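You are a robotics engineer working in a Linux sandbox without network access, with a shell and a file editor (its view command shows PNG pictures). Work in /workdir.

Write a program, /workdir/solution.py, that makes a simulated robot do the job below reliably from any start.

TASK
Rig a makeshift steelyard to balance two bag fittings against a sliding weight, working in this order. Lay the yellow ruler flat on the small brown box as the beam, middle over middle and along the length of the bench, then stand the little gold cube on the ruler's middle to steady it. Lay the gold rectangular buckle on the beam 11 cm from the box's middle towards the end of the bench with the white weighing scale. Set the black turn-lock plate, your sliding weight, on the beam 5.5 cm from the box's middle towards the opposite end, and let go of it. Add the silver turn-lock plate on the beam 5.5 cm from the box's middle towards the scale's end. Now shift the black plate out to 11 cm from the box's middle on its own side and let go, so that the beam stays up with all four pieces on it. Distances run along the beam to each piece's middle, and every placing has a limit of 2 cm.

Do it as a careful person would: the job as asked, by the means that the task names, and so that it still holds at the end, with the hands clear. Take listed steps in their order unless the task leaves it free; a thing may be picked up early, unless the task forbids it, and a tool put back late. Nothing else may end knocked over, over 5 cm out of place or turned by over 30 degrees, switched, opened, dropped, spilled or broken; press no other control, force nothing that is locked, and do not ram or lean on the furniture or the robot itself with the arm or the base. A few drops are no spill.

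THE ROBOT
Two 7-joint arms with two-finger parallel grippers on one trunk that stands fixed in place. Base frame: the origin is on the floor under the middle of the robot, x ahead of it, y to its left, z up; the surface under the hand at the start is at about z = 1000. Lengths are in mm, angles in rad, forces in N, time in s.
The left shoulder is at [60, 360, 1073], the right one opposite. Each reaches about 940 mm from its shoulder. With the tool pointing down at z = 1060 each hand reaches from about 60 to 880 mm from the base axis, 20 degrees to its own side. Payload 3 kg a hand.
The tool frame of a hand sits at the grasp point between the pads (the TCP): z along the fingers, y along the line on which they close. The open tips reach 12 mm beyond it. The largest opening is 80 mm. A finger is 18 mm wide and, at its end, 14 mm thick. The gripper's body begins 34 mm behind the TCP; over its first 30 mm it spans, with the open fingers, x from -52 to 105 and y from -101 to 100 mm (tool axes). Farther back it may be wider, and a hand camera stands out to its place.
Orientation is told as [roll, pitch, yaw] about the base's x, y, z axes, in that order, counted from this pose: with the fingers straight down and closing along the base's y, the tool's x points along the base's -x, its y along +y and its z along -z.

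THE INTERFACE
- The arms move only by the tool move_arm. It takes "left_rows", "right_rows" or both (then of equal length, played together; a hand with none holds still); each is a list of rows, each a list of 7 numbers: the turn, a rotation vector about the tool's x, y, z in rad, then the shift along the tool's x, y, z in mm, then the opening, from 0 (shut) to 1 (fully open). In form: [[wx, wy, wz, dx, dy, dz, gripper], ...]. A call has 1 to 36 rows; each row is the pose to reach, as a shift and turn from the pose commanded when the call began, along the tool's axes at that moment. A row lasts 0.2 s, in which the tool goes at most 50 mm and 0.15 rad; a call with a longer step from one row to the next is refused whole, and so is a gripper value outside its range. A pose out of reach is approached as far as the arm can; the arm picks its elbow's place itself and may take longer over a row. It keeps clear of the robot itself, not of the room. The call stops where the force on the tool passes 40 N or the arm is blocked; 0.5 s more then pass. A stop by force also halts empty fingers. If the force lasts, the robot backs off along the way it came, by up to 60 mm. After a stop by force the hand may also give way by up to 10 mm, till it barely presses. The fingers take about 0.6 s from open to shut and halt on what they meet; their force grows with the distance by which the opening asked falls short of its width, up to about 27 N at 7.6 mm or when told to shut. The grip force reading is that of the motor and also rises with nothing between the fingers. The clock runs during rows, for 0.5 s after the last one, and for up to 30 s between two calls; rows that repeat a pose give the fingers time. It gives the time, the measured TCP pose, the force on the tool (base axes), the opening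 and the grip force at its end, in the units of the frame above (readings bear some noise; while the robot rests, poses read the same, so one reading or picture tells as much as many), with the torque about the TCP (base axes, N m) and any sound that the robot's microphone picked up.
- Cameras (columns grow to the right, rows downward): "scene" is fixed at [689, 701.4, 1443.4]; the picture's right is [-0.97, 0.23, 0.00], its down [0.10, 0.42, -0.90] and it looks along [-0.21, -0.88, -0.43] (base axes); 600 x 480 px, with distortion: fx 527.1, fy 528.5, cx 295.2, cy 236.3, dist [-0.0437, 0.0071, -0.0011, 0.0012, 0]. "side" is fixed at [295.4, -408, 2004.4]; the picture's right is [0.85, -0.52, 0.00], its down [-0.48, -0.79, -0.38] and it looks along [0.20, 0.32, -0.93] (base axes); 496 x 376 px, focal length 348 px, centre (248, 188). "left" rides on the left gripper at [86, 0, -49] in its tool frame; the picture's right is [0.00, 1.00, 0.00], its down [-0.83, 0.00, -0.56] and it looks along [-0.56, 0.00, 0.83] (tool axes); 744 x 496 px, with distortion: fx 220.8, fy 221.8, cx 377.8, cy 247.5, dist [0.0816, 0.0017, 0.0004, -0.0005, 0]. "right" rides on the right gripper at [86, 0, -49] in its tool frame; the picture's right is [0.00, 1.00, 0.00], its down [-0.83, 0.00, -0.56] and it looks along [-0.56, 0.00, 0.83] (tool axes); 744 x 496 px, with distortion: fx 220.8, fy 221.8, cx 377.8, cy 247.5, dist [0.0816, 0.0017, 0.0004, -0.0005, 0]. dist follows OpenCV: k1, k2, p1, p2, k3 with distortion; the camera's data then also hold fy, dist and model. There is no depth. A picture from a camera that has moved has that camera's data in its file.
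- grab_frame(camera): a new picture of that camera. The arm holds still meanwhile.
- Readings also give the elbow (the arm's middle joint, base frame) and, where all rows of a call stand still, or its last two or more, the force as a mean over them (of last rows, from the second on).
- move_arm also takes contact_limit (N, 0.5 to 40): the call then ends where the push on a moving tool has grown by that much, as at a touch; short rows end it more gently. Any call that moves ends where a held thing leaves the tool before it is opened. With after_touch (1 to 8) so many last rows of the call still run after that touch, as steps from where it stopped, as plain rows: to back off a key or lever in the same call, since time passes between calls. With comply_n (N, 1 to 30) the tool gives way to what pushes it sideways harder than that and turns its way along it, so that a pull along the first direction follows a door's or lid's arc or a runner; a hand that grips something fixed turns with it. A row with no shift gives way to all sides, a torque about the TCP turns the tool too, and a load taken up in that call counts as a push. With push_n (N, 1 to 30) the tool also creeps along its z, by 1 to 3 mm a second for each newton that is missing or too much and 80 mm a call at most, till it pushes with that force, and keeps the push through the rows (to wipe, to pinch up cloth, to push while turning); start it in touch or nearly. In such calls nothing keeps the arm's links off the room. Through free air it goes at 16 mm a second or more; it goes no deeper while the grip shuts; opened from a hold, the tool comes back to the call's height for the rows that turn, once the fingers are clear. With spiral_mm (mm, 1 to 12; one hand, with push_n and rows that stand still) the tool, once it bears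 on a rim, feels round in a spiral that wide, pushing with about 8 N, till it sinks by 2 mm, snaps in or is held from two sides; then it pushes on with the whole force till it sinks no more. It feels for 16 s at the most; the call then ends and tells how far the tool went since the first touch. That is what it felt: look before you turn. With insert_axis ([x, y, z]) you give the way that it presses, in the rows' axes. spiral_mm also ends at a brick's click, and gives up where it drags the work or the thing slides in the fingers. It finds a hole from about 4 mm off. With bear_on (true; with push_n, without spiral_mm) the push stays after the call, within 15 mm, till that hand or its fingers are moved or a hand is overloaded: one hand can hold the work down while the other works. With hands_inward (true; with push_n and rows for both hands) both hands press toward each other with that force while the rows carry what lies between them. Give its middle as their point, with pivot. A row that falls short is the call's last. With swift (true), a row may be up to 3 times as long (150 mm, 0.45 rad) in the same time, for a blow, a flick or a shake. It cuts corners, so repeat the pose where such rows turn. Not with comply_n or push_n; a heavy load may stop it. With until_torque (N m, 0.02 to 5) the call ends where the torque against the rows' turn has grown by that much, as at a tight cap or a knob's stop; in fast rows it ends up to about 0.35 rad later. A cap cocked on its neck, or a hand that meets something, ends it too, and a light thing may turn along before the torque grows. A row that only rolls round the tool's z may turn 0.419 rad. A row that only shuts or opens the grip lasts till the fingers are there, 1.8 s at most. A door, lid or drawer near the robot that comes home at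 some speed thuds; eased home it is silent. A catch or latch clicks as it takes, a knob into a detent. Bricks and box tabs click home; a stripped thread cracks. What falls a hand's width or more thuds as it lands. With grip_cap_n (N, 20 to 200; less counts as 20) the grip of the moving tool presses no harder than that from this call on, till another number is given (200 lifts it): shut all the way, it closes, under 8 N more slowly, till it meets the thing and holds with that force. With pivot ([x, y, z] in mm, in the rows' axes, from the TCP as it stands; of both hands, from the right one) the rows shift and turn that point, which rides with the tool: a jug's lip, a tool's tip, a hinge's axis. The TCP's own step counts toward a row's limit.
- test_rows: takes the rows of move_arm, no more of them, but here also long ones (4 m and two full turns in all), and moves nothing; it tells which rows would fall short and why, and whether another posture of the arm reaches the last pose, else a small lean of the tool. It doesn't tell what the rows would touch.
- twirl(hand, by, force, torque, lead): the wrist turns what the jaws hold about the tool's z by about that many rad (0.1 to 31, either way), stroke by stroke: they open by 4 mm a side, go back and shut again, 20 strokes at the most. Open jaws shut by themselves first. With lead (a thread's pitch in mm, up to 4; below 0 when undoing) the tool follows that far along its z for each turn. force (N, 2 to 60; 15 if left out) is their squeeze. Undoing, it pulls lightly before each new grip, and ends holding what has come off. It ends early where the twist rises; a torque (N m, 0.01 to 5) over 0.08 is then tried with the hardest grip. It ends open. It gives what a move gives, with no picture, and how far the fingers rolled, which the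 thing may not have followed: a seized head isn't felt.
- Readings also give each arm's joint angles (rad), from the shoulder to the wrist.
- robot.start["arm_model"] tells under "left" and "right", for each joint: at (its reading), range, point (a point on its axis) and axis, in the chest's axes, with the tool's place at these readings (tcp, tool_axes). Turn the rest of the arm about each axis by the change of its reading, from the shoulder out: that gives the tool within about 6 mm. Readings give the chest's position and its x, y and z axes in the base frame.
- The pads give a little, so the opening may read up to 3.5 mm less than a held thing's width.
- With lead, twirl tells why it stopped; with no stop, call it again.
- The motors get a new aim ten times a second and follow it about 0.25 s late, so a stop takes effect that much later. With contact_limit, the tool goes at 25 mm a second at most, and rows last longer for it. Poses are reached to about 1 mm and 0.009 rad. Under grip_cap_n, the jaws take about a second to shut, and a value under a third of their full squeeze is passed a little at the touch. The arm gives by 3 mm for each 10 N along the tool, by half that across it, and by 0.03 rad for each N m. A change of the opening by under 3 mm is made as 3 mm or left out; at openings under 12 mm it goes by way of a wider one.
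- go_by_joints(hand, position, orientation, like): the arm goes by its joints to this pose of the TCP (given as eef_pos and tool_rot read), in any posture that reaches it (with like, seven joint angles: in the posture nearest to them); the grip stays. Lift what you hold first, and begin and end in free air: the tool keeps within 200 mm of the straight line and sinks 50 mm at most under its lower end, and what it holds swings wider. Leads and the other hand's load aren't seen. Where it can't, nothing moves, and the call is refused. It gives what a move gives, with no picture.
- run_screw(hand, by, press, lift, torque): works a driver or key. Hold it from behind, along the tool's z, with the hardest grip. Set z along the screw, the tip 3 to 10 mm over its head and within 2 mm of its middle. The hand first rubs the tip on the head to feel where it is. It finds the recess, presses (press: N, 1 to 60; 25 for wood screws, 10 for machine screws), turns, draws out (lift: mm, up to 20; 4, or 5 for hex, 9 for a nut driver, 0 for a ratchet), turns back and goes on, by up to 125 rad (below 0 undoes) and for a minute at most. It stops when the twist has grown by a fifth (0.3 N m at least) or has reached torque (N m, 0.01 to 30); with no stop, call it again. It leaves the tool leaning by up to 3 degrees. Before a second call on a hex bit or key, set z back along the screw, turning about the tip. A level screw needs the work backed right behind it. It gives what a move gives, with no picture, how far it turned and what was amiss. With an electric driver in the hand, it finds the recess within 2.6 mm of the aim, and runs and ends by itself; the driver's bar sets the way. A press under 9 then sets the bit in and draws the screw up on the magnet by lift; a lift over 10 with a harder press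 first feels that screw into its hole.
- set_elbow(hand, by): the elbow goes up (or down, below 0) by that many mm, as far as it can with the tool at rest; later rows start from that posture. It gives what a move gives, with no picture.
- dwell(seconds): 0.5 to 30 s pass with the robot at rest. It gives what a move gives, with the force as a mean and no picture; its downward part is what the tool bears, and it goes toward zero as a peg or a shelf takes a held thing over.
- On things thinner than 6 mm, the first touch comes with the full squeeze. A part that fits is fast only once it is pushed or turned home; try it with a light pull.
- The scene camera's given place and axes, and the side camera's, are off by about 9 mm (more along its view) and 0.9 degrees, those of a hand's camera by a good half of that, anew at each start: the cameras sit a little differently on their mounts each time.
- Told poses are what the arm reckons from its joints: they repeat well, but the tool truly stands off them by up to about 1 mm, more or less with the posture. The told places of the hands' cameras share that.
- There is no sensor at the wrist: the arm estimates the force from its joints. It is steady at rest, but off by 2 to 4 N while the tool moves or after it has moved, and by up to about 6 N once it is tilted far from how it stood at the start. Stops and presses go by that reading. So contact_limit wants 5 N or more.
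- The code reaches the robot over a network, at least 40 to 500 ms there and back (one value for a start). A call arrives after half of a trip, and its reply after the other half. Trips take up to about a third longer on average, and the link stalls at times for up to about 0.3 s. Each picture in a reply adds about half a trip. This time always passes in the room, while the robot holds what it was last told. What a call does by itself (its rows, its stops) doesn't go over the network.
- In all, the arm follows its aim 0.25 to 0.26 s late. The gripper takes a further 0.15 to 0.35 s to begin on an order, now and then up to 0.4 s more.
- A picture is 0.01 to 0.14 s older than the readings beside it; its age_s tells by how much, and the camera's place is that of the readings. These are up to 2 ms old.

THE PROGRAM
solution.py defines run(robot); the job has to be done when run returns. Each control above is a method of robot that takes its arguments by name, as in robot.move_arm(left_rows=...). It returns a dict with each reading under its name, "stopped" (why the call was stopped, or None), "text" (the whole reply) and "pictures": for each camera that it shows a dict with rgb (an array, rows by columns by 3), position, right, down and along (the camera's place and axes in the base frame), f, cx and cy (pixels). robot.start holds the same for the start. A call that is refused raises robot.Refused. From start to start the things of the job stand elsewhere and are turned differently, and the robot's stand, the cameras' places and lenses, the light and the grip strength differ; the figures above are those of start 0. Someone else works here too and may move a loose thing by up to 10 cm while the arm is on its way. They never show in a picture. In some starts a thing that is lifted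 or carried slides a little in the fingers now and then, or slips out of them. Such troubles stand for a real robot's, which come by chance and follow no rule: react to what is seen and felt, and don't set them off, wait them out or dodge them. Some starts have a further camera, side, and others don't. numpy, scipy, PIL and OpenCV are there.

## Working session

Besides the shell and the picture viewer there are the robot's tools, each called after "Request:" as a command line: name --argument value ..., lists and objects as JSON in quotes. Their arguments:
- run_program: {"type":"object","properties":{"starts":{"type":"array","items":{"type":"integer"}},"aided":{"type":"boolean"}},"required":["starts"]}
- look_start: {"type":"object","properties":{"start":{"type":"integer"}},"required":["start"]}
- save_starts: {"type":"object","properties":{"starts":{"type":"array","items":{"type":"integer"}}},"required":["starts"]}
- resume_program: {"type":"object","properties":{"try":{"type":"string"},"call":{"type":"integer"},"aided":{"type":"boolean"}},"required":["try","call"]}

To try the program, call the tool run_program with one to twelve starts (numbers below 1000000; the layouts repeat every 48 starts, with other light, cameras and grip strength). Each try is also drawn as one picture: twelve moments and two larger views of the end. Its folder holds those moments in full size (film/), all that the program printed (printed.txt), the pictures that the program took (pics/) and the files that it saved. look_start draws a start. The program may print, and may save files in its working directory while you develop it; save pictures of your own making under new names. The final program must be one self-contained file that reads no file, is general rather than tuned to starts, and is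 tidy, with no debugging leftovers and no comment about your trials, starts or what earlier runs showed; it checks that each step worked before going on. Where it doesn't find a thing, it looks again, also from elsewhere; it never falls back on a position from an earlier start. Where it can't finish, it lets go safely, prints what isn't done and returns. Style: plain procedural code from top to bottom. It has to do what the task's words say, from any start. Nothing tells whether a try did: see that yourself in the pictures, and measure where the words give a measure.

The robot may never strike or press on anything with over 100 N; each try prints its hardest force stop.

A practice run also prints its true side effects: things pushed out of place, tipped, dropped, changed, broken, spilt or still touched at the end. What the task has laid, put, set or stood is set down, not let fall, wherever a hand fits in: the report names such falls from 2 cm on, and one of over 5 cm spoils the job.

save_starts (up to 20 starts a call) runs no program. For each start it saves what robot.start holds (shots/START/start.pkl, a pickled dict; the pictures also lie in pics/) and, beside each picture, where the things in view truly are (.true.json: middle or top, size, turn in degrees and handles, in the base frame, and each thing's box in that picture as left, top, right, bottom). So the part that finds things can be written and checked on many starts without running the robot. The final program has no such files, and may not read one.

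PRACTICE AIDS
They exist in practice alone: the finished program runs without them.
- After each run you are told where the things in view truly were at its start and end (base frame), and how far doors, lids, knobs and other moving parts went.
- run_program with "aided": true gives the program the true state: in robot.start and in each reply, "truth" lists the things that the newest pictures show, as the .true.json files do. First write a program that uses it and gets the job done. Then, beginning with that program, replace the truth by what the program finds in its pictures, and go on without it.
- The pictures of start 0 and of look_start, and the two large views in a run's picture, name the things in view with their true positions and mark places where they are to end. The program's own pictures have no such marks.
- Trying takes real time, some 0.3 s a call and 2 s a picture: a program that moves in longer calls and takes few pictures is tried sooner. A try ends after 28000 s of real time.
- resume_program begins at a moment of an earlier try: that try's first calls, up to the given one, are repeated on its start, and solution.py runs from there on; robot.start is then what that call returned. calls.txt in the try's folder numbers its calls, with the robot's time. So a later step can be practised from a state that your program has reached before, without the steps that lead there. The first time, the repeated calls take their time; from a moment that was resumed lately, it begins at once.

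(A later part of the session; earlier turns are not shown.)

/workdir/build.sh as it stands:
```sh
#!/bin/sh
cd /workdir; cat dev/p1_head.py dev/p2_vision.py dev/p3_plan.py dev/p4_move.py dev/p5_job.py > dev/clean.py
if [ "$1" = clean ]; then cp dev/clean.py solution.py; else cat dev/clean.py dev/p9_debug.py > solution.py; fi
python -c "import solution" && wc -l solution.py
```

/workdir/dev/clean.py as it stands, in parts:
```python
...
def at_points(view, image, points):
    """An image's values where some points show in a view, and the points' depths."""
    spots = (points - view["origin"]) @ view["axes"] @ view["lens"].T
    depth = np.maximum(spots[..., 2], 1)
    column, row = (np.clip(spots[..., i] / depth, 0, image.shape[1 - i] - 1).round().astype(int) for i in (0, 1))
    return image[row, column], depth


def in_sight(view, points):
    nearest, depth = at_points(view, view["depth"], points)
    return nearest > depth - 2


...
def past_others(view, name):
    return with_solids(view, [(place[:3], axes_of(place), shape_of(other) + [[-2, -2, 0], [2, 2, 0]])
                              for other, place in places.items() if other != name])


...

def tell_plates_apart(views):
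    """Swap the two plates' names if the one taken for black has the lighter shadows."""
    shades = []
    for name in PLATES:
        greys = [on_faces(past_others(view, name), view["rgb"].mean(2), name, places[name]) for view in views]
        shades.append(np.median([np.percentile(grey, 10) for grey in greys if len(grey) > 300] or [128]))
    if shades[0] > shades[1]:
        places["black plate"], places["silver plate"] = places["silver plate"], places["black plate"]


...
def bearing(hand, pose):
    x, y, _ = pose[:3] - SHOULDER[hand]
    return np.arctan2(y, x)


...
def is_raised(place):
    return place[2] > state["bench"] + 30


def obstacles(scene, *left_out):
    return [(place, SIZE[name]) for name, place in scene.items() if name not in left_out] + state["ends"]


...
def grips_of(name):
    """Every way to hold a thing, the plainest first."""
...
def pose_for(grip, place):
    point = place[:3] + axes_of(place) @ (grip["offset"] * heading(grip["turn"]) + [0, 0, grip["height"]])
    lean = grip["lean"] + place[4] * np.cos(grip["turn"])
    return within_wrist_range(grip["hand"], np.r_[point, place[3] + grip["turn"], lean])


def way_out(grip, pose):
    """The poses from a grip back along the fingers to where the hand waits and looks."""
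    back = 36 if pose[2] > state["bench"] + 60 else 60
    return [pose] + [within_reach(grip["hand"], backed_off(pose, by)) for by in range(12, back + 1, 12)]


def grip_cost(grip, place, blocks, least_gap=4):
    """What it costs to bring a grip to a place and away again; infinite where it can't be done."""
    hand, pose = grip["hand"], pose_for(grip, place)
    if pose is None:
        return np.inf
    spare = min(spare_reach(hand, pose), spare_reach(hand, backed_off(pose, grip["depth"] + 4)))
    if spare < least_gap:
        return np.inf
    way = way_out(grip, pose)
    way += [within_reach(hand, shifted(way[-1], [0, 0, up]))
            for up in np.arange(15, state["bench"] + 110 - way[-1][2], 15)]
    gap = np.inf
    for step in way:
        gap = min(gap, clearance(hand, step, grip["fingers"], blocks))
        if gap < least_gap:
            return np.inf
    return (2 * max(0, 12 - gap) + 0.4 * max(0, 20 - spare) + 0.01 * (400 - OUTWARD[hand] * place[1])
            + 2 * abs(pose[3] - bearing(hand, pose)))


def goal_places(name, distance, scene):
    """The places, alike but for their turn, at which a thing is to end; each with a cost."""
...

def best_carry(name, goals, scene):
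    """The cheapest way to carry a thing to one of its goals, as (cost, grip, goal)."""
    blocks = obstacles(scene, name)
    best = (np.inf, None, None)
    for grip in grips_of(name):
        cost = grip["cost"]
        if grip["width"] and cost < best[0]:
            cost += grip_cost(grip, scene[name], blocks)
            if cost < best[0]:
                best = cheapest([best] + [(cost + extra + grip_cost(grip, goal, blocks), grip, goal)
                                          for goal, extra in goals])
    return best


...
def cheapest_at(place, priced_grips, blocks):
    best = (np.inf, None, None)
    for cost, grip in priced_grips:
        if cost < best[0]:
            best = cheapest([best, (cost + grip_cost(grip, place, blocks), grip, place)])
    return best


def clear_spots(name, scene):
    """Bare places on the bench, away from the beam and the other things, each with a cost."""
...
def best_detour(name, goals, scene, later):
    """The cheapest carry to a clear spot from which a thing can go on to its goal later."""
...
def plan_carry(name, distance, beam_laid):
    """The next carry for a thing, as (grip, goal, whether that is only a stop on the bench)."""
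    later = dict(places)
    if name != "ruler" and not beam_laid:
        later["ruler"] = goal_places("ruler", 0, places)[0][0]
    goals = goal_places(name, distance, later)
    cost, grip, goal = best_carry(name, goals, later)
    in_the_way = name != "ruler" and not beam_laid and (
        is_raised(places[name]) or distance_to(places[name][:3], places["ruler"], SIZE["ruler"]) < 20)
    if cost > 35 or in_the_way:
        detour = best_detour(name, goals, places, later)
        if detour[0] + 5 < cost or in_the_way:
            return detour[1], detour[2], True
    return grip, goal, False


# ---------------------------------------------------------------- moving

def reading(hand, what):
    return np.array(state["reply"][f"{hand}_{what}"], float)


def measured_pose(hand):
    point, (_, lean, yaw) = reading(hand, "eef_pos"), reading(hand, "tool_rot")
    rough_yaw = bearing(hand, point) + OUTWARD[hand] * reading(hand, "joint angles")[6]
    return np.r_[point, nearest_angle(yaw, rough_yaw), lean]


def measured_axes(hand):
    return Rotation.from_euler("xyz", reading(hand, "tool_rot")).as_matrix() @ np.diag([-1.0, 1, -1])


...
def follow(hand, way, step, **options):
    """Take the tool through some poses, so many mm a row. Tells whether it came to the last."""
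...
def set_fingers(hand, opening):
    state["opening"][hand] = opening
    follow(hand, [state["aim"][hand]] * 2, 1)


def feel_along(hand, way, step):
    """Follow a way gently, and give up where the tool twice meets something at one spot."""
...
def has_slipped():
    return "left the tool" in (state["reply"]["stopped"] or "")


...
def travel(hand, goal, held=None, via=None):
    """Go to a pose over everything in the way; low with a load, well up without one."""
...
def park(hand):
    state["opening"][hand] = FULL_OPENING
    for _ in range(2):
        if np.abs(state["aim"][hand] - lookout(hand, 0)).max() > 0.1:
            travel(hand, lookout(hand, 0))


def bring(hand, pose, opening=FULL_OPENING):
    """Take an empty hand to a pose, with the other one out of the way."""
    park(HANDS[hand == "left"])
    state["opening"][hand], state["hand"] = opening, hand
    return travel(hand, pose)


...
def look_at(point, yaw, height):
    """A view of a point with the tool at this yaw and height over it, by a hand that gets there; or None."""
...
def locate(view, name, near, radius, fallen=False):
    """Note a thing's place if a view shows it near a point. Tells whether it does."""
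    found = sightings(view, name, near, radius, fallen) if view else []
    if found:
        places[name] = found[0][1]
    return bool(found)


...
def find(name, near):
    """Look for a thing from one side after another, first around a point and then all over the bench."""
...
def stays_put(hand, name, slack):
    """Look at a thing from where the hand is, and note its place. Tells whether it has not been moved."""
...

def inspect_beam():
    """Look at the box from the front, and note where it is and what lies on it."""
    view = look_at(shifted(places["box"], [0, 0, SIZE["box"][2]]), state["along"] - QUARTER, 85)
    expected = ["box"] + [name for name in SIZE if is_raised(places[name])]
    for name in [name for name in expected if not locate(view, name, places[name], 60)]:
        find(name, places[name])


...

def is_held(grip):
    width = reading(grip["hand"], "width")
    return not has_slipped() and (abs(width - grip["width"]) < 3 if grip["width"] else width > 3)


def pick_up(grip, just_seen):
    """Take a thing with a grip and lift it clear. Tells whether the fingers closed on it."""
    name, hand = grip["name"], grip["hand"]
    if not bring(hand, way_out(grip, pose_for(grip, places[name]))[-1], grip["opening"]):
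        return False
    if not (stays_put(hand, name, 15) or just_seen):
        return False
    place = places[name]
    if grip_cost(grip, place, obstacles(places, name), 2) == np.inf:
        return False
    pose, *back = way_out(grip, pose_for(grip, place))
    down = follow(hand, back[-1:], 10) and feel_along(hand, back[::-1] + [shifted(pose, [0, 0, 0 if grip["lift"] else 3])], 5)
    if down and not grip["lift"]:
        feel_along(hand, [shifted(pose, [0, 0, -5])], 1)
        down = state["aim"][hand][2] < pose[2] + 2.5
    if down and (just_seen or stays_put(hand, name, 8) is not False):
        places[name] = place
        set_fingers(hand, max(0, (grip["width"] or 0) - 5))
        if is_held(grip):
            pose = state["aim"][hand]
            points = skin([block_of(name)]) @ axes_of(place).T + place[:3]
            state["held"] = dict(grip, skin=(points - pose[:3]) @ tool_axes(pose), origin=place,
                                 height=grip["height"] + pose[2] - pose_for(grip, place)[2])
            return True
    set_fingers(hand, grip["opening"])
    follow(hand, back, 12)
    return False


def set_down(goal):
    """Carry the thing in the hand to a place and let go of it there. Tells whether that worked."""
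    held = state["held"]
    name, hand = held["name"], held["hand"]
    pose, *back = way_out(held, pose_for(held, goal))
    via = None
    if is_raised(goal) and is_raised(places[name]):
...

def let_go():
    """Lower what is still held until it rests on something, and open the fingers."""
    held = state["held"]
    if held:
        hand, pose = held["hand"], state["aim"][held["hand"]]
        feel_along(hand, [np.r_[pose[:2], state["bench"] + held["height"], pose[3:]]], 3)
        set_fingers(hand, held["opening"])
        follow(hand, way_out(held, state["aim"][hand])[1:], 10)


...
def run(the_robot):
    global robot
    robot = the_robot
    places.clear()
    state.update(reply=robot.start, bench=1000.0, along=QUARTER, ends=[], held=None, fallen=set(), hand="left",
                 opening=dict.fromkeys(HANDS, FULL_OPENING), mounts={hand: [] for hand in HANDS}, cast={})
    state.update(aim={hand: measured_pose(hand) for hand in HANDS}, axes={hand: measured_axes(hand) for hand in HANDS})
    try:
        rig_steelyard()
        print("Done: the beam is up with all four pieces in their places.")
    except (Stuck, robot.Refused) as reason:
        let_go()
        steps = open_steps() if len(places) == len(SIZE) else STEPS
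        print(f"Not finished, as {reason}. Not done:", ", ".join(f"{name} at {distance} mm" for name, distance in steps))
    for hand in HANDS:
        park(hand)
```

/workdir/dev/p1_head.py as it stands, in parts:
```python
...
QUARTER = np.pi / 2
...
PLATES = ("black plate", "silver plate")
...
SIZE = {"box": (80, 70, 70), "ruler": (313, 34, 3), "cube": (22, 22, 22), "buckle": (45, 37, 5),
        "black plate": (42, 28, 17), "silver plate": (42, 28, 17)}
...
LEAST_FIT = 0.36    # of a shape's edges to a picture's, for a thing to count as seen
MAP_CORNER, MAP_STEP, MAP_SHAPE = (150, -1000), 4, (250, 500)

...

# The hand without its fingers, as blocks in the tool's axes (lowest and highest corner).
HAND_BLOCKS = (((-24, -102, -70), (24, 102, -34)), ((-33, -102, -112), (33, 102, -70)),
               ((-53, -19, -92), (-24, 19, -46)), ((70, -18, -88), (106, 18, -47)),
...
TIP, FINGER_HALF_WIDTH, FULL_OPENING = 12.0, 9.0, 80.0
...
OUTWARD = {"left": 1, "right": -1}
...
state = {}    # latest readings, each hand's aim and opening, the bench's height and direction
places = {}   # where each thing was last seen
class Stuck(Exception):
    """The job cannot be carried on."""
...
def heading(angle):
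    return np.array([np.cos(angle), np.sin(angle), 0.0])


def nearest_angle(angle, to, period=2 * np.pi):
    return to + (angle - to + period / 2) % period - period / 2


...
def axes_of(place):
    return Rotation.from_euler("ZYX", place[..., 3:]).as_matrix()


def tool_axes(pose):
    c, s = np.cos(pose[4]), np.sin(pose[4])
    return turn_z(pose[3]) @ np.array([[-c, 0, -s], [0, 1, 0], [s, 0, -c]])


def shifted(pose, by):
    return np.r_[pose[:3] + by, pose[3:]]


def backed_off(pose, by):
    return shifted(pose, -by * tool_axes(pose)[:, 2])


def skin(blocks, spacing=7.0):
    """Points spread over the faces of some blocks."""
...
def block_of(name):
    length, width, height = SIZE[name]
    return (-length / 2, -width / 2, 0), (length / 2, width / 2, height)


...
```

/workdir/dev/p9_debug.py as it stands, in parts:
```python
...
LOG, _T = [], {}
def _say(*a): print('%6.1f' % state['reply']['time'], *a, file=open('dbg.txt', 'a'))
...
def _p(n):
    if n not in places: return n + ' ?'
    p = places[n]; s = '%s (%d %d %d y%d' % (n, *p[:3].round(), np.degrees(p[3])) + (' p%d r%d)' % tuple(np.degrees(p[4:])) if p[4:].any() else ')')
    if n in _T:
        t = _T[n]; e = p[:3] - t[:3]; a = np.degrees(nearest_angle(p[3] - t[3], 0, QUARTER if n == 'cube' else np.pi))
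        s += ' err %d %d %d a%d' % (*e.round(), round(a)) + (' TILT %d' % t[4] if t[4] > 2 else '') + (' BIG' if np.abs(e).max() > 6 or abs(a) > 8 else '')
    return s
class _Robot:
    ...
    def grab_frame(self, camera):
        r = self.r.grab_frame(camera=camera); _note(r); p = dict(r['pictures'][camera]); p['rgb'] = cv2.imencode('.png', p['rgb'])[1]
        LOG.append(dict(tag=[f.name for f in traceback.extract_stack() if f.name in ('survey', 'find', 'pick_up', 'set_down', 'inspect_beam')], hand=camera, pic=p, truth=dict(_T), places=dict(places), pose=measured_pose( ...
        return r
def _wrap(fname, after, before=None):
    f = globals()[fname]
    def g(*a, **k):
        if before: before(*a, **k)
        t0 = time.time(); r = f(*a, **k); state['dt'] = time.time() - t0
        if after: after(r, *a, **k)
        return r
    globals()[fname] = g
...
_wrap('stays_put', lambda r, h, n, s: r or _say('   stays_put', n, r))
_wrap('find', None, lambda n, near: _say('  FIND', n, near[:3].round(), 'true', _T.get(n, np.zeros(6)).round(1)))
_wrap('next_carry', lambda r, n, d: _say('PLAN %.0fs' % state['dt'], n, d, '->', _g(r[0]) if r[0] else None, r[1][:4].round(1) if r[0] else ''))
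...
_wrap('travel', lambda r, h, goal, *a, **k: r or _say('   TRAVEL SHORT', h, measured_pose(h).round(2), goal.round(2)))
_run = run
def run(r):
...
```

```bash
cd /workdir; python - <<'EOF'
def sub(f,a,b):
    s=open(f).read(); assert s.count(a)==1,(f,a,s.count(a)); open(f,'w').write(s.replace(a,b))
sub('dev/p1_head.py','''MAP_CORNER,''','''LEAST_MARKING = 0.008    # for a face to count as printed or lettered
MAP_CORNER,''')
sub('dev/p2_vision.py','''def tell_plates_apart''','''def marking(view, name, normal):
    """How strongly a face of a thing is printed or lettered; 0 where the view does not show it well."""
    size, place = np.array(SIZE[name]), places[name]
    ticks = [np.arange(-half, half + 0.1, 0.5) for half in (size / 2 - 3) * np.equal(normal, 0)]
    face = np.stack(np.meshgrid(*ticks), -1).squeeze() + np.add(normal, [0, 0, 1]) * size / 2
    points = face @ axes_of(place).T + place[:3]
    eye = view["origin"] - points.mean((0, 1))
    clear = cv2.erode(np.uint8(in_sight(past_others(view, name), points)), np.ones((15, 15)))[4:-4, 4:-4] > 0
    if eye @ axes_of(place) @ normal < 0.4 * np.linalg.norm(eye) or clear.mean() < 0.5:
        return 0
    shade = np.log(at_points(view, cv2.GaussianBlur(view["rgb"].sum(2), (0, 0), 0.7), points)[0] + 24)
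    return (cv2.GaussianBlur(shade, (0, 0), 1) - cv2.GaussianBlur(shade, (0, 0), 3))[4:-4, 4:-4][clear].std()


def tell_plates_apart''')
sub('dev/p3_plan.py','''def best_carry(name, goals, scene):
    """The cheapest way to carry a thing to one of its goals, as (cost, grip, goal)."""
    blocks = obstacles(scene, name)
    best = (np.inf, None, None)
    for grip in grips_of(name):''','''def best_carry(name, grips, goals, scene):
    """The cheapest way to carry a thing to one of its goals, as (cost, grip, goal)."""
    blocks = obstacles(scene, name)
    best = (np.inf, None, None)
    for grip in grips:''')
sub('dev/p3_plan.py','best_carry(name, goals, later)','best_carry(name, grips_of(name), goals, later)')
s=open('dev/p3_plan.py').read().rstrip('\n')+'''


def plan_roll():
    """A carry that tips the cube so far that it settles with its front face up, as (grip, goal)."""
    grips = [grip for grip in grips_of("cube") if abs(np.sin(grip["turn"])) < 0.1 and not grip["offset"]]
    tipped = np.array([0, 0, SIZE["cube"][0] / 2 * np.sin(ROLL), 0, -ROLL, 0])
    goals = [(spot + tipped + [0, 0, 0, k * QUARTER, 0, 0], extra)
             for extra, spot in clear_spots("cube", places)[:30:3] for k in range(4)]
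    _, grip, goal = best_carry("cube", grips, goals, places)
    if not grip:
        _, grip, goal = best_detour("cube", goal_places("cube", 0, places), places, places)
    return grip, goal


def plan_hand_over():
    """A carry that passes the ruler to the other hand, and so turns it over, as (grip, goal)."""
    grips, blocks = grips_of("ruler"), obstacles(places, "ruler")
    _, giver, _ = cheapest_at(places["ruler"], [(grip["cost"], grip) for grip in grips], blocks)
    takers = [(grip["cost"], grip) for grip in grips if giver and grip["hand"] != giver["hand"]
              and not grip["lean"] and abs(grip["offset"] - giver["offset"]) == 40]
    for goal in [goal_places("ruler", 0, places)[0][0]] + [spot for _, spot in clear_spots("ruler", places)]:
        _, taker, _ = cheapest_at(goal, takers, blocks)
        if taker:
            return dict(giver, taker=taker), goal
    return None, None
'''
open('dev/p3_plan.py','w').write(s)
sub('dev/p1_head.py','''
# The hand without''','''ROLL = 1.22    # how far the cube is tipped to settle on its next face

# The hand without''')
sub('dev/p3_plan.py','''def grip_cost(''','''def way_up(grip, pose):
    """The same for a loaded hand. An upright one keeps its load low."""
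    return way_out(grip, pose)[:3 if abs(pose[4]) < 0.1 else None]


def grip_cost(''')
sub('dev/p4_move.py','''    point, (_, lean, yaw) = reading(hand, "eef_pos"), reading(hand, "tool_rot")
    rough_yaw = bearing(hand, point) + OUTWARD[hand] * reading(hand, "joint angles")[6]
    return np.r_[point, nearest_angle(yaw, rough_yaw), lean]
''','''    point, (x, y, z) = reading(hand, "eef_pos"), measured_axes(hand).T
    rough_yaw = bearing(hand, point) + OUTWARD[hand] * reading(hand, "joint angles")[6]
    return np.r_[point, nearest_angle(np.arctan2(-y[0], y[1]), rough_yaw), np.arctan2(x[2], -z[2])]
''')
s=open('dev/p5_job.py').read()
a=s.index('def is_held'); b=s.index('def let_go')
s=s[:a]+'''def is_held(grip):
    width = reading(grip["hand"], "width")
    return not has_slipped() and (abs(width - grip["width"]) < 3 if grip["width"] else width > 3)


def close_on(grip):
    """Shut the fingers on a thing, and note what the hand then holds. Tells whether it holds it."""
    set_fingers(grip["hand"], max(0, (grip["width"] or 0) - 5))
    if is_held(grip):
        pose = np.r_[grip["offset"] * heading(grip["turn"]) + [0, 0, grip["height"]], grip["turn"], grip["lean"]]
        state["held"] = dict(grip, skin=(skin([block_of(grip["name"])]) - pose[:3]) @ tool_axes(pose))
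    return is_held(grip)


def pick_up(grip, just_seen):
    """Bring a hand to a thing and take hold of it. Tells whether the fingers closed on it."""
    name, hand = grip["name"], grip["hand"]
    if not bring(hand, way_out(grip, pose_for(grip, places[name]))[-1], grip["opening"]):
        return False
    if not (stays_put(hand, name, 15) or just_seen):
        return False
    place = places[name]
    if grip_cost(grip, place, obstacles(places, name), 2) == np.inf:
        return False
    pose, *back = way_out(grip, pose_for(grip, place))
    way = back[::-1] + [shifted(pose, [0, 0, 0 if grip["lift"] else 3])]
    down = follow(hand, way[:1], 10) and feel_along(hand, way, 5)
    if down and not grip["lift"]:
        feel_along(hand, [shifted(pose, [0, 0, -5])], 1)
        down = state["aim"][hand][2] < pose[2] + 2.5
    if down and (just_seen or stays_put(hand, name, 8) is not False):
        places[name] = place
        if close_on(dict(grip, height=grip["height"] + state["aim"][hand][2] - pose[2])):
            return True
    set_fingers(hand, grip["opening"])
    follow(hand, back, 12)
    return False


def hand_over(taker):
    """Hold the ruler upright in front of the box, and take it from its other side with the other hand."""
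    giver = state["held"]
    middle = np.array([min(places["box"][0] - 150, 520), 0, state["bench"] + 205])
    level, upright = {}, {}
    for grip, distance in ((giver, giver["height"]), (taker, TIP - 6)):
        hand = grip["hand"]
        point = middle + [0, OUTWARD[hand] * distance, -grip["offset"]]
        upright[hand] = np.r_[point, OUTWARD[hand] * QUARTER, QUARTER + grip["lean"]]
        level[hand] = np.r_[point + [0, OUTWARD[hand] * 110, 0], OUTWARD[hand] * QUARTER, grip["lean"]]
    one, other = giver["hand"], taker["hand"]
    state["opening"][other] = taker["opening"]
    if (travel(one, level[one], giver) and follow(one, [upright[one]], 20) and is_held(giver)
            and travel(other, level[other]) and follow(other, [backed_off(upright[other], 50)], 20)
            and feel_along(other, [upright[other]], 5) and close_on(taker)):
        one, other = other, one
    if not has_slipped():
        set_fingers(other, FULL_OPENING)
        if state["aim"][other][4] > 1:
            follow(other, [backed_off(upright[other], 50), level[other]], 20)
        park(other)
        follow(one, [level[one]], 20)


def set_down(goal):
    """Carry the thing in the hand to a place and let go of it there. Tells whether that worked."""
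    held = state["held"]
    name, hand = held["name"], held["hand"]
    if not is_held(held) or pose_for(held, goal) is None:
        return False
    pose, *back = way_up(held, pose_for(held, goal))
    via = None
    if is_raised(goal) and is_raised(places[name]):
        back = back[:1]
    elif is_raised(goal):
        across = heading(state["along"] + QUARTER)
        via = pose[:3] + across * (100 if (state["aim"][hand] - pose)[:3] @ across > -40 else -100)
    if not travel(hand, back[-1], held, via) or not is_held(held):
        return False
    on_box = name == "ruler" and is_raised(goal)
    places[name] = shifted(goal, back[-1][:3] - pose[:3])
    if on_box and stays_put(hand, "box", 8) is False:
        return False
    feel_along(hand, back[::-1] + [shifted(pose, [0, 0, 1.2])], 3)
    places[name] = shifted(goal, state["aim"][hand][:3] - pose[:3])
    if not is_held(held):
        return False
    if state["aim"][hand][2] > pose[2] + 8 or on_box and stays_put(hand, "box", 8) is False:
        follow(hand, back, 12)
        return False
    set_fingers(hand, held["opening"])
    state["held"], places[name] = None, goal
    follow(hand, way_out(held, pose)[1:], 10)
    return True


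def carry(grip, goal, just_seen):
    """Move a thing to a place; where that fails, put it back or find where it fell. Tells whether it was taken."""
    name = grip["name"]
    if not pick_up(grip, just_seen):
        return False
    origin = places[name]
    up = way_up(grip, state["aim"][grip["hand"]])[1:]
    follow(grip["hand"], up[:1] if is_raised(goal) and is_raised(origin) else up, 12)
    if "taker" in grip and is_held(grip):
        hand_over(grip["taker"])
    held = state["held"]
    if set_down(goal):
        if is_raised(goal):
            state["fallen"].discard(name)
        elif goal[4]:
            find(name, goal)
    elif set_down(origin * [1, 1, 1, 1, 0, 0]):
        find("box", places["box"])
    elif is_held(held):
        raise Stuck(f"the {name} could not be set down")
    else:
        near = state["aim"][held["hand"]]
        state["held"], places[name] = None, np.r_[near[:2], state["bench"], origin[3], 0, 0]
        state["fallen"].add(name)
        set_fingers(held["hand"], held["opening"])
        follow(held["hand"], way_out(held, near)[1:], 12)
        find(name, near)
    return True


'''+s[b:]
s=s.replace('''def inspect_beam():''','''def is_face_up(name):
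    """Whether the ruler's print or the cube's letter is on top. If not, the cube's front is where its letter is."""
    place, faces = places[name], []
    turns = (QUARTER, -QUARTER) if name == "ruler" else np.arange(4) * QUARTER
    for turn in sorted(turns, key=lambda turn: -np.sin(state["along"] - place[3] - turn)):
        view = look_at(place, place[3] + turn, 120)
        if locate(view, name, place, 30, True):
            places[name][3] = nearest_angle(places[name][3], place[3], QUARTER if name == "cube" else 2 * np.pi)
            top = marking(view, name, (0, 0, 1))
            if top > LEAST_MARKING:
                return True
            if top:
                faces.append((marking(view, name, -heading(turn).round()) if name == "cube" else 0, turn))
    if faces and name == "cube":
        places[name][3] += max(faces)[1] + np.pi
    return not faces


def inspect_beam():''')
s=s.replace('''                return grip, goal
    return plan_carry(''','''                return grip, goal
    if name in state["fallen"] - {"buckle", *PLATES} and state["turnovers"] < 6 and not is_face_up(name):
        state["turnovers"] += 1
        grip, goal = plan_roll() if name == "cube" else plan_hand_over()
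        if grip:
            return grip, goal
    return plan_carry(''')
s=s.replace('fallen=set(), hand="left",','fallen=set(), hand="left", turnovers=0,')
open('dev/p5_job.py','w').write(s)
s=open('dev/p9_debug.py').read()
s=s.replace("'inspect_beam')]","'inspect_beam', 'is_face_up')]")
s=s.replace("_run = run","""_wrap('marking', lambda r, v, n, nrm: _say('     mark', n, nrm, '%.4f' % r))
_wrap('is_face_up', lambda r, n: _say('  FACE', r, _p(n)))
_wrap('hand_over', lambda r, t: _say('  HANDOVER', state['held']['hand'], _T['ruler'].round(1)))
_run = run""")
open('dev/p9_debug.py','w').write(s)
EOF
cat > dev/p8_test.py <<'EOF'

# test: pretend that the ruler and the cube have fallen
_survey0 = survey
def survey():
    _survey0()
    state["fallen"] |= {"ruler", "cube"}
EOF
sed -i 's#else cat dev/clean.py dev/p9_debug.py#else cat dev/clean.py $1 dev/p9_debug.py#' build.sh; ./build.sh dev/p8_test.py; grep -n -i "cube" runs/009_start13/dbg.txt | sed -n 3,8p | cut -c1-100; awk '$2>105 && $2<120' runs/009_start13/calls.txt
```

```text
1197 solution.py
23: 100.2      #14 see cube (712 -395 1000 y51) err 1 0 0 a2 fit 0.61 0.2s
24: 105.3      #15 see cube (713 -396 1000 y51) err 2 -1 0 a1 fit 0.55 0.1s
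25: 107.8   pick True w 21.8 h 0.0 cube (712 -395 1000 y51) err 1 -1 0 a0
27: 112.8   FIND cube [ 712. -394. 1077.] true [ 748.  -370.  1000.     2.5   90.  1011. ]
28: 116.0      #16 see cube (749 -369 1000 y53) err 1 1 0 a0 TILT 90 fit 0.47 0.1s
29: 118.1      #17 see cube NONE fit 0.00 0.1s
41 105.3 s move_arm
42 105.5 s grab_frame
43 107.8 s move_arm
44 109.8 s move_arm
45 110.9 s move_arm
46 112.8 s move_arm
47 116.0 s move_arm
48 116.3 s grab_frame
49 118.1 s move_arm
50 118.3 s grab_frame
```

Request:
resume_program --try "009_start13" --call 46 --aided true

```text
start 13: the program ran to its end; ended at 761 s after 293 calls; force stops 0; side effects: none; picture: runs/011_start13/film.png
truly, at the start (base frame, mm): ruler middle [750.0, -194.0, 1001.0], turned -90.0 degrees; small brown box middle [620.0, 0.0, 1035.0], turned -90.0 degrees; letter die middle [711.0, -395.0, 1011.0], turned 140.0 degrees; buckle middle [584.0, -95.0, 1002.0], turned -58.0 degrees; turn-lock plate middle [540.0, 250.0, 1008.0], turned -90.0 degrees; turn-lock plate middle [460.0, 10.0, 1008.0], turned -90.0 degrees; counting scale tare key middle [503.0, 538.0, 1050.0], slid to -0.0 (shut 0.0, open 2.0); sample key middle [503.0, 566.0, 1050.0], slid to -0.0 (shut 0.0, open 2.0)
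truly, at the end (base frame, mm): ruler middle [619.0, 3.0, 1071.0], turned -91.0 degrees; small brown box middle [620.0, 0.0, 1035.0], turned -90.0 degrees; letter die middle [624.0, 1.0, 1084.0], turned 0.0 degrees; buckle middle [618.0, 108.0, 1075.0], turned -92.0 degrees; turn-lock plate middle [616.0, -112.0, 1081.0], turned -92.0 degrees; turn-lock plate middle [621.0, 55.0, 1081.0], turned -91.0 degrees; counting scale tare key middle [503.0, 538.0, 1050.0], slid to -0.0 (shut 0.0, open 2.0); sample key middle [503.0, 566.0, 1050.0], slid to -0.0 (shut 0.0, open 2.0); eyelet box middle [685.0, 650.0, 1170.0], turned -87.0 degrees; zip stop box middle [685.0, 650.0, 1126.0], turned -93.0 degrees; counting scale pan middle [658.0, 670.0, 1099.0], slid to 0.5 (shut -2.0, open 12.0); counting scale middle [630.0, 670.0, 1040.0], turned -90.0 degrees; parcel tape roll middle [570.0, -750.0, 1072.0], turned 91.0 degrees
truly, parts that move: counting scale tare key slides from 0 (shut) to 2 (open) mm: -0 at the start, -0 to -0 on the way, -0 at the end; sample key slides from 0 (shut) to 2 (open) mm: -0 at the start, -0 to -0 on the way, -0 at the end; counting scale pan slides from -2 (shut) to 12 (open) mm: 0.5 at the start, 0.5 to 0.5 on the way, 0.5 at the end
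Done: the beam is up with all four pieces in their places.
```

Request:
resume_program --try "006_start6" --call 20 --aided true

```text
start 6: the program ran to its end; ended at 405 s after 183 calls; force stops 0; side effects: none; picture: runs/012_start6/film.png
truly, at the start (base frame, mm): ruler middle [508.0, -364.0, 1001.0], turned -90.0 degrees; small brown box middle [670.0, 0.0, 1035.0], turned -90.0 degrees; letter die middle [728.0, -313.0, 1011.0], turned -41.0 degrees; buckle middle [513.0, 162.0, 1002.0], turned 63.0 degrees; turn-lock plate middle [590.0, 250.0, 1008.0], turned -90.0 degrees; turn-lock plate middle [510.0, 10.0, 1008.0], turned -90.0 degrees; counting scale tare key middle [553.0, 538.0, 1050.0], slid to -0.0 (shut 0.0, open 2.0); sample key middle [553.0, 566.0, 1050.0], slid to -0.0 (shut 0.0, open 2.0)
truly, at the end (base frame, mm): ruler middle [673.0, 0.0, 1071.0], turned 90.0 degrees; small brown box middle [670.0, 0.0, 1035.0], turned -90.0 degrees; letter die middle [676.0, 1.0, 1084.0], turned 1.0 degrees; buckle middle [672.0, 109.0, 1075.0], turned 90.0 degrees; turn-lock plate middle [677.0, -111.0, 1081.0], turned -90.0 degrees; turn-lock plate middle [672.0, 55.0, 1081.0], turned -90.0 degrees; counting scale tare key middle [553.0, 538.0, 1050.0], slid to -0.0 (shut 0.0, open 2.0); eyelet box middle [735.0, 650.0, 1170.0], turned -87.0 degrees; zip stop box middle [735.0, 650.0, 1126.0], turned -93.0 degrees; counting scale pan middle [708.0, 670.0, 1099.0], slid to 0.5 (shut -2.0, open 12.0)
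truly, parts that move: counting scale tare key slides from 0 (shut) to 2 (open) mm: -0 at the start, -0 to -0 on the way, -0 at the end; sample key slides from 0 (shut) to 2 (open) mm: -0 at the start, -0 to -0 on the way, -0 at the end; counting scale pan slides from -2 (shut) to 12 (open) mm: 0.5 at the start, 0.5 to 0.5 on the way, 0.5 at the end
Done: the beam is up with all four pieces in their places.
```

```bash
cd /workdir; for r in 011_start13 012_start6; do echo == $r; grep -v " see " runs/$r/dbg.txt | awk '/PLAN.*buckle/{exit} {print substr($0,1,150)}'; done
```

```text
== 011_start13
 146.4   FIND box [ 518.  -92. 1000.] true [ 620.     0.  1000.    -1.6    0.  1035. ]
 172.5 survey 63s box (619 1 1000 y89) err -1 1 0 a-1; ruler (616 -4 1070 y89) err -3 -2 0 a-1; cube (749 -367 1000 y52) err 1 3 0 a-1 TILT 90; buckle
 195.9      mark ruler (0, 0, 1) 0.0148
 195.9   FACE True ruler (617 -3 1070 y89) err -2 -1 0 a0
 195.9 PLAN 12s ruler 0 -> ruler right turn 0 lean 0 off 0 lift 0 [6.189e+02 1.000e+00 1.070e+03 1.600e+00]
 216.4    stays_put ruler None
 218.9   pick True w 33.0 h 0.2 ruler (619 -3 1070 y90) err 0 -1 0 a1
 220.7    stays_put box None
 222.9    stays_put box None
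 222.9    release ruler (619 1 1071 y90) err 0 -2 1 a1 ruler tilt 0.0
 227.0   set True
 237.2      mark cube (0, 0, 1) 0.0029
 237.2      mark cube [ 0.  1. -0.] 0.0109
 242.0      mark cube (0, 0, 1) 0.0023
 242.0      mark cube [-1. -0. -0.] 0.0113
 246.8      mark cube (0, 0, 1) 0.0017
 246.8      mark cube [-0. -1. -0.] 0.0155
 246.8   FACE False cube (748 -371 1000 y322) err 0 -1 0 a-1 TILT 90
 246.8 PLAN 14s cube 0 -> cube right turn 180 lean -25 off 0 lift 4 [ 622.6 -388.5 1010.3    3.1]
 261.4    stays_put cube None
 266.6   pick True w 21.8 h 0.0 cube (750 -370 1000 y322) err 3 1 0 a0 TILT 90
 268.4    STOP stopped in row 1 (right hand): the held thing left the tool; the commanded pose is now the
 269.4    TRAVEL SHORT right [ 7.4820e+02 -3.8510e+02  1.0696e+03  2.4900e+00 -4.4000e-01] [ 6.63710e+02 -3.87400e+02  1.05925e+03  0.00000e+00  7.800
 269.4   set False
 269.4   set False
 271.9   FIND cube [ 748. -385. 1070.] true [ 768.  -398.  1000.     2.6   90.  1011. ]
 297.2      mark cube (0, 0, 1) 0.0040
 297.2      mark cube [ 0.  1. -0.] 0.0131
 302.1      mark cube (0, 0, 1) 0.0024
 302.1      mark cube [-1. -0. -0.] 0.0122
 307.0      mark cube (0, 0, 1) 0.0018
 307.0      mark cube [-0. -1. -0.] 0.0144
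 307.0   FACE False cube (769 -399 1000 y328) err 1 -1 0 a0 TILT 90
 307.0 PLAN 22s cube 0 -> cube right turn 0 lean 0 off 0 lift 4 [ 772.7 -388.  1000.     6.3]
 329.7   pick True w 21.8 h 0.0 cube (770 -398 1000 y330) err 1 0 0 a0 TILT 90
 335.4    release cube (773 -388 1001 y360) err 1 1 0 a0 TILT 90 ruler tilt 0.0
 339.4   set True
 350.1      mark cube (0, 0, 1) 0.0023
 350.1      mark cube [-1. -0. -0.] 0.0110
 355.0      mark cube (0, 0, 1) 0.0009
 355.0      mark cube [-0. -1. -0.] 0.0103
 363.5      mark cube (0, 0, 1) 0.0061
 363.5      mark cube [ 0.  1. -0.] 0.0440
 374.8      mark cube (0, 0, 1) 0.0032
 374.8      mark cube [ 1. -0. -0.] 0.0179
 374.8   FACE False cube (773 -389 1000 y809) err 1 0 0 a-1 TILT 90
 374.8 PLAN 36s cube 0 -> cube right turn 180 lean -25 off 0 lift 4 [ 772.4 -388.  1010.3    1.6]
 398.1   pick True w 21.8 h 0.0 cube (773 -388 1000 y810) err 1 1 0 a1 TILT 90
 408.8    release cube (772 -388 1012 y90 p-69 r0) err 1 10 10 a0 TILT 20 BIG ruler tilt 0.0
 413.0   set True
 413.0   FIND cube [ 772. -388. 1010.] true [ 772.  -402.  1000.    -3.1    0.  1011. ]
 433.1      mark cube (0, 0, 1) 0.0573
 433.1   FACE True cube (773 -401 1000 y92) err 1 1 0 a2
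 433.1 PLAN 7s cube 0 -> cube right turn 270 lean 0 off 0 lift 4 [ 620.6    1.7 1073.     1.6]
 443.9   pick True w 21.8 h 0.0 cube (773 -401 1000 y92) err 1 1 0 a0
 445.1    STOP stopped in row 20 (right hand): the held thing left the tool; the commanded pose is now th
 450.0    TRAVEL SHORT right [ 6.8850e+02  1.8000e+00  1.0977e+03 -1.0000e-02 -1.0000e-02] [ 6.2063e+02  1.6900e+00  1.1130e+03 -1.0000e-02  0.0000e+0
 450.0   set False
 450.0   set False
 453.5   FIND cube [ 688.    2. 1098.] true [ 736.    -3.  1000.     3.1    0.  1011. ]
 463.6      mark cube (0, 0, 1) 0.0586
 463.6   FACE True cube (736 -2 1000 y90) err 0 1 0 a2
 463.6 PLAN 4s cube 0 -> cube right turn 90 lean 0 off 0 lift 4 [ 620.9    1.3 1073.     4.7]
 480.6   pick True w 21.8 h 0.0 cube (737 -2 1000 y89) err 1 1 0 a1
 480.6    STOP stopped in row 2 (right hand): the held thing left the tool; the commanded pose is now the
 481.9   set False
 481.9   set False
 485.4   FIND cube [ 737.   -2. 1040.] true [ 734.    -2.  1000.    -3.1    0.  1011. ]
 501.4      mark cube (0, 0, 1) 0.0542
 501.4   FACE True cube (734 -1 1000 y91) err 0 1 0 a0
 501.4 PLAN 4s cube 0 -> cube left turn 90 lean 0 off 0 lift 4 [ 620.5    1.3 1073.     4.7]
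 532.6    stays_put cube None
 537.7   pick True w 21.8 h 0.0 cube (735 -2 1000 y91) err 1 0 0 a0
 564.3    release cube (620 1 1074 y269) err -3 0 1 a0 ruler tilt 0.0
 573.0   set True
== 012_start6
  64.8 survey 45s box (671 0 1000 y90) err 1 0 0 a1; ruler (452 -364 1000 y87) err 3 0 0 a0 TILT 180; cube (729 -312 1000 y49) err 1 1 0 a1; buckle (5
  83.5      mark ruler (0, 0, 1) 0.0021
  91.8      mark ruler (0, 0, 1) 0.0023
  91.8   FACE False ruler (448 -363 1000 y88) err -1 1 0 a0 TILT 180
  91.8 PLAN 21s ruler 0 -> ruler right turn 0 lean 0 off 0 lift 0 [ 6.707e+02 -2.000e-01  1.070e+03  1.600e+00]
 107.7   pick True w 33.1 h 0.3 ruler (449 -363 1000 y88) err -1 1 0 a0 TILT 180
 135.8    release ruler (449 -363 1000 y88) err -72 -362 -48 a41 TILT 90 BIG ruler tilt 90.0
 137.4    release ruler (449 -363 1000 y88) err -73 -362 -48 a5 TILT 90 BIG ruler tilt 90.0
 152.6   HANDOVER left [ 5.220e+02  7.800e+01  1.155e+03 -1.600e+00  1.000e+00  1.158e+03]
 166.4    stays_put box None
 171.6    release ruler (671 0 1071 y90) err -2 0 6 a0 TILT 3 BIG ruler tilt 3.0
 180.1   set True
 197.1      mark cube (0, 0, 1) 0.0585
 197.1   FACE True cube (729 -313 1000 y49) err 1 0 0 a1
 197.1 PLAN 5s cube 0 -> cube right turn 270 lean 0 off 0 lift 4 [6.747e+02 7.000e-01 1.073e+03 1.600e+00]
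 206.4   pick True w 21.9 h 0.0 cube (728 -313 1000 y50) err 0 0 0 a0
 214.6    release cube (675 1 1074 y90) err -1 1 0 a0 ruler tilt 0.0
 217.8   set True
```

```bash
cd /workdir; python - <<'EOF'
s=open('dev/p5_job.py').read()
a=s.index('def is_face_up'); b=s.index('def inspect_beam')
s=s[:a]+'''def is_face_up(name):
    """Whether the ruler's print or the cube's letter is on top. If not, the cube's front is where its letter is."""
    place, plain = places[name], False
    turns = (QUARTER, -QUARTER) if name == "ruler" else np.arange(4) * QUARTER
    sides = dict.fromkeys(turns, 2.5 * LEAST_MARKING)    # a side that can't be seen is likelier than a plain one
    for turn in sorted(turns, key=lambda turn: -np.sin(state["along"] - place[3] - turn)):
        view = look_at(place, place[3] + turn, 120)
        if locate(view, name, place, 30, True):
            places[name][3] = nearest_angle(places[name][3], place[3], QUARTER if name == "cube" else 2 * np.pi)
            top = marking(view, name, (0, 0, 1))
            if top > LEAST_MARKING:
                return True
            plain = plain or top > 0
            if name == "cube":
                sides[turn] = marking(view, name, -heading(turn).round()) or sides[turn]
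    if plain and name == "cube":
        places[name][3] += max(sides, key=sides.get) + np.pi
    return not plain


'''+s[b:]
open('dev/p5_job.py','w').write(s)
EOF
./build.sh; cat > dev/dbg.sh <<'EOF'
#!/bin/sh
# usage: dbg.sh run  -> anomalies
for d in runs/$1_start*; do echo "== $d"; grep -E "BIG|FIND|STOP|SHORT|False|NONE|FACE|HANDOVER" $d/dbg.txt | grep -v -E "see box NONE|set False|END" | sed -e 's/stopped in row [0-9]* //' -e 's/; the commanded.*//' -e 's/  */ /g' -e 's/fit 0.00.*//' | awk '/survey/{n=split($0,a,";"); s=""; for(i=1;i<=n;i++) if (a[i]~/BIG/) s=s substr(a[i],1,70); print "  survey:", substr(s,1,200); next} /left the tool/{sl=1; print $1,"SLIP"; next} /SHORT/&&sl{next} {if ($0~/FIND/) sl=0; print substr($0,1,130)}'; done
EOF
sed -i "s/_T.get(n, np.zeros(6)).round(1)/_T.get(n, np.zeros(6))[[0,1,2,4]].round().astype(int)/" dev/p9_debug.py; ./build.sh
```

```text
1193 solution.py
1193 solution.py
```

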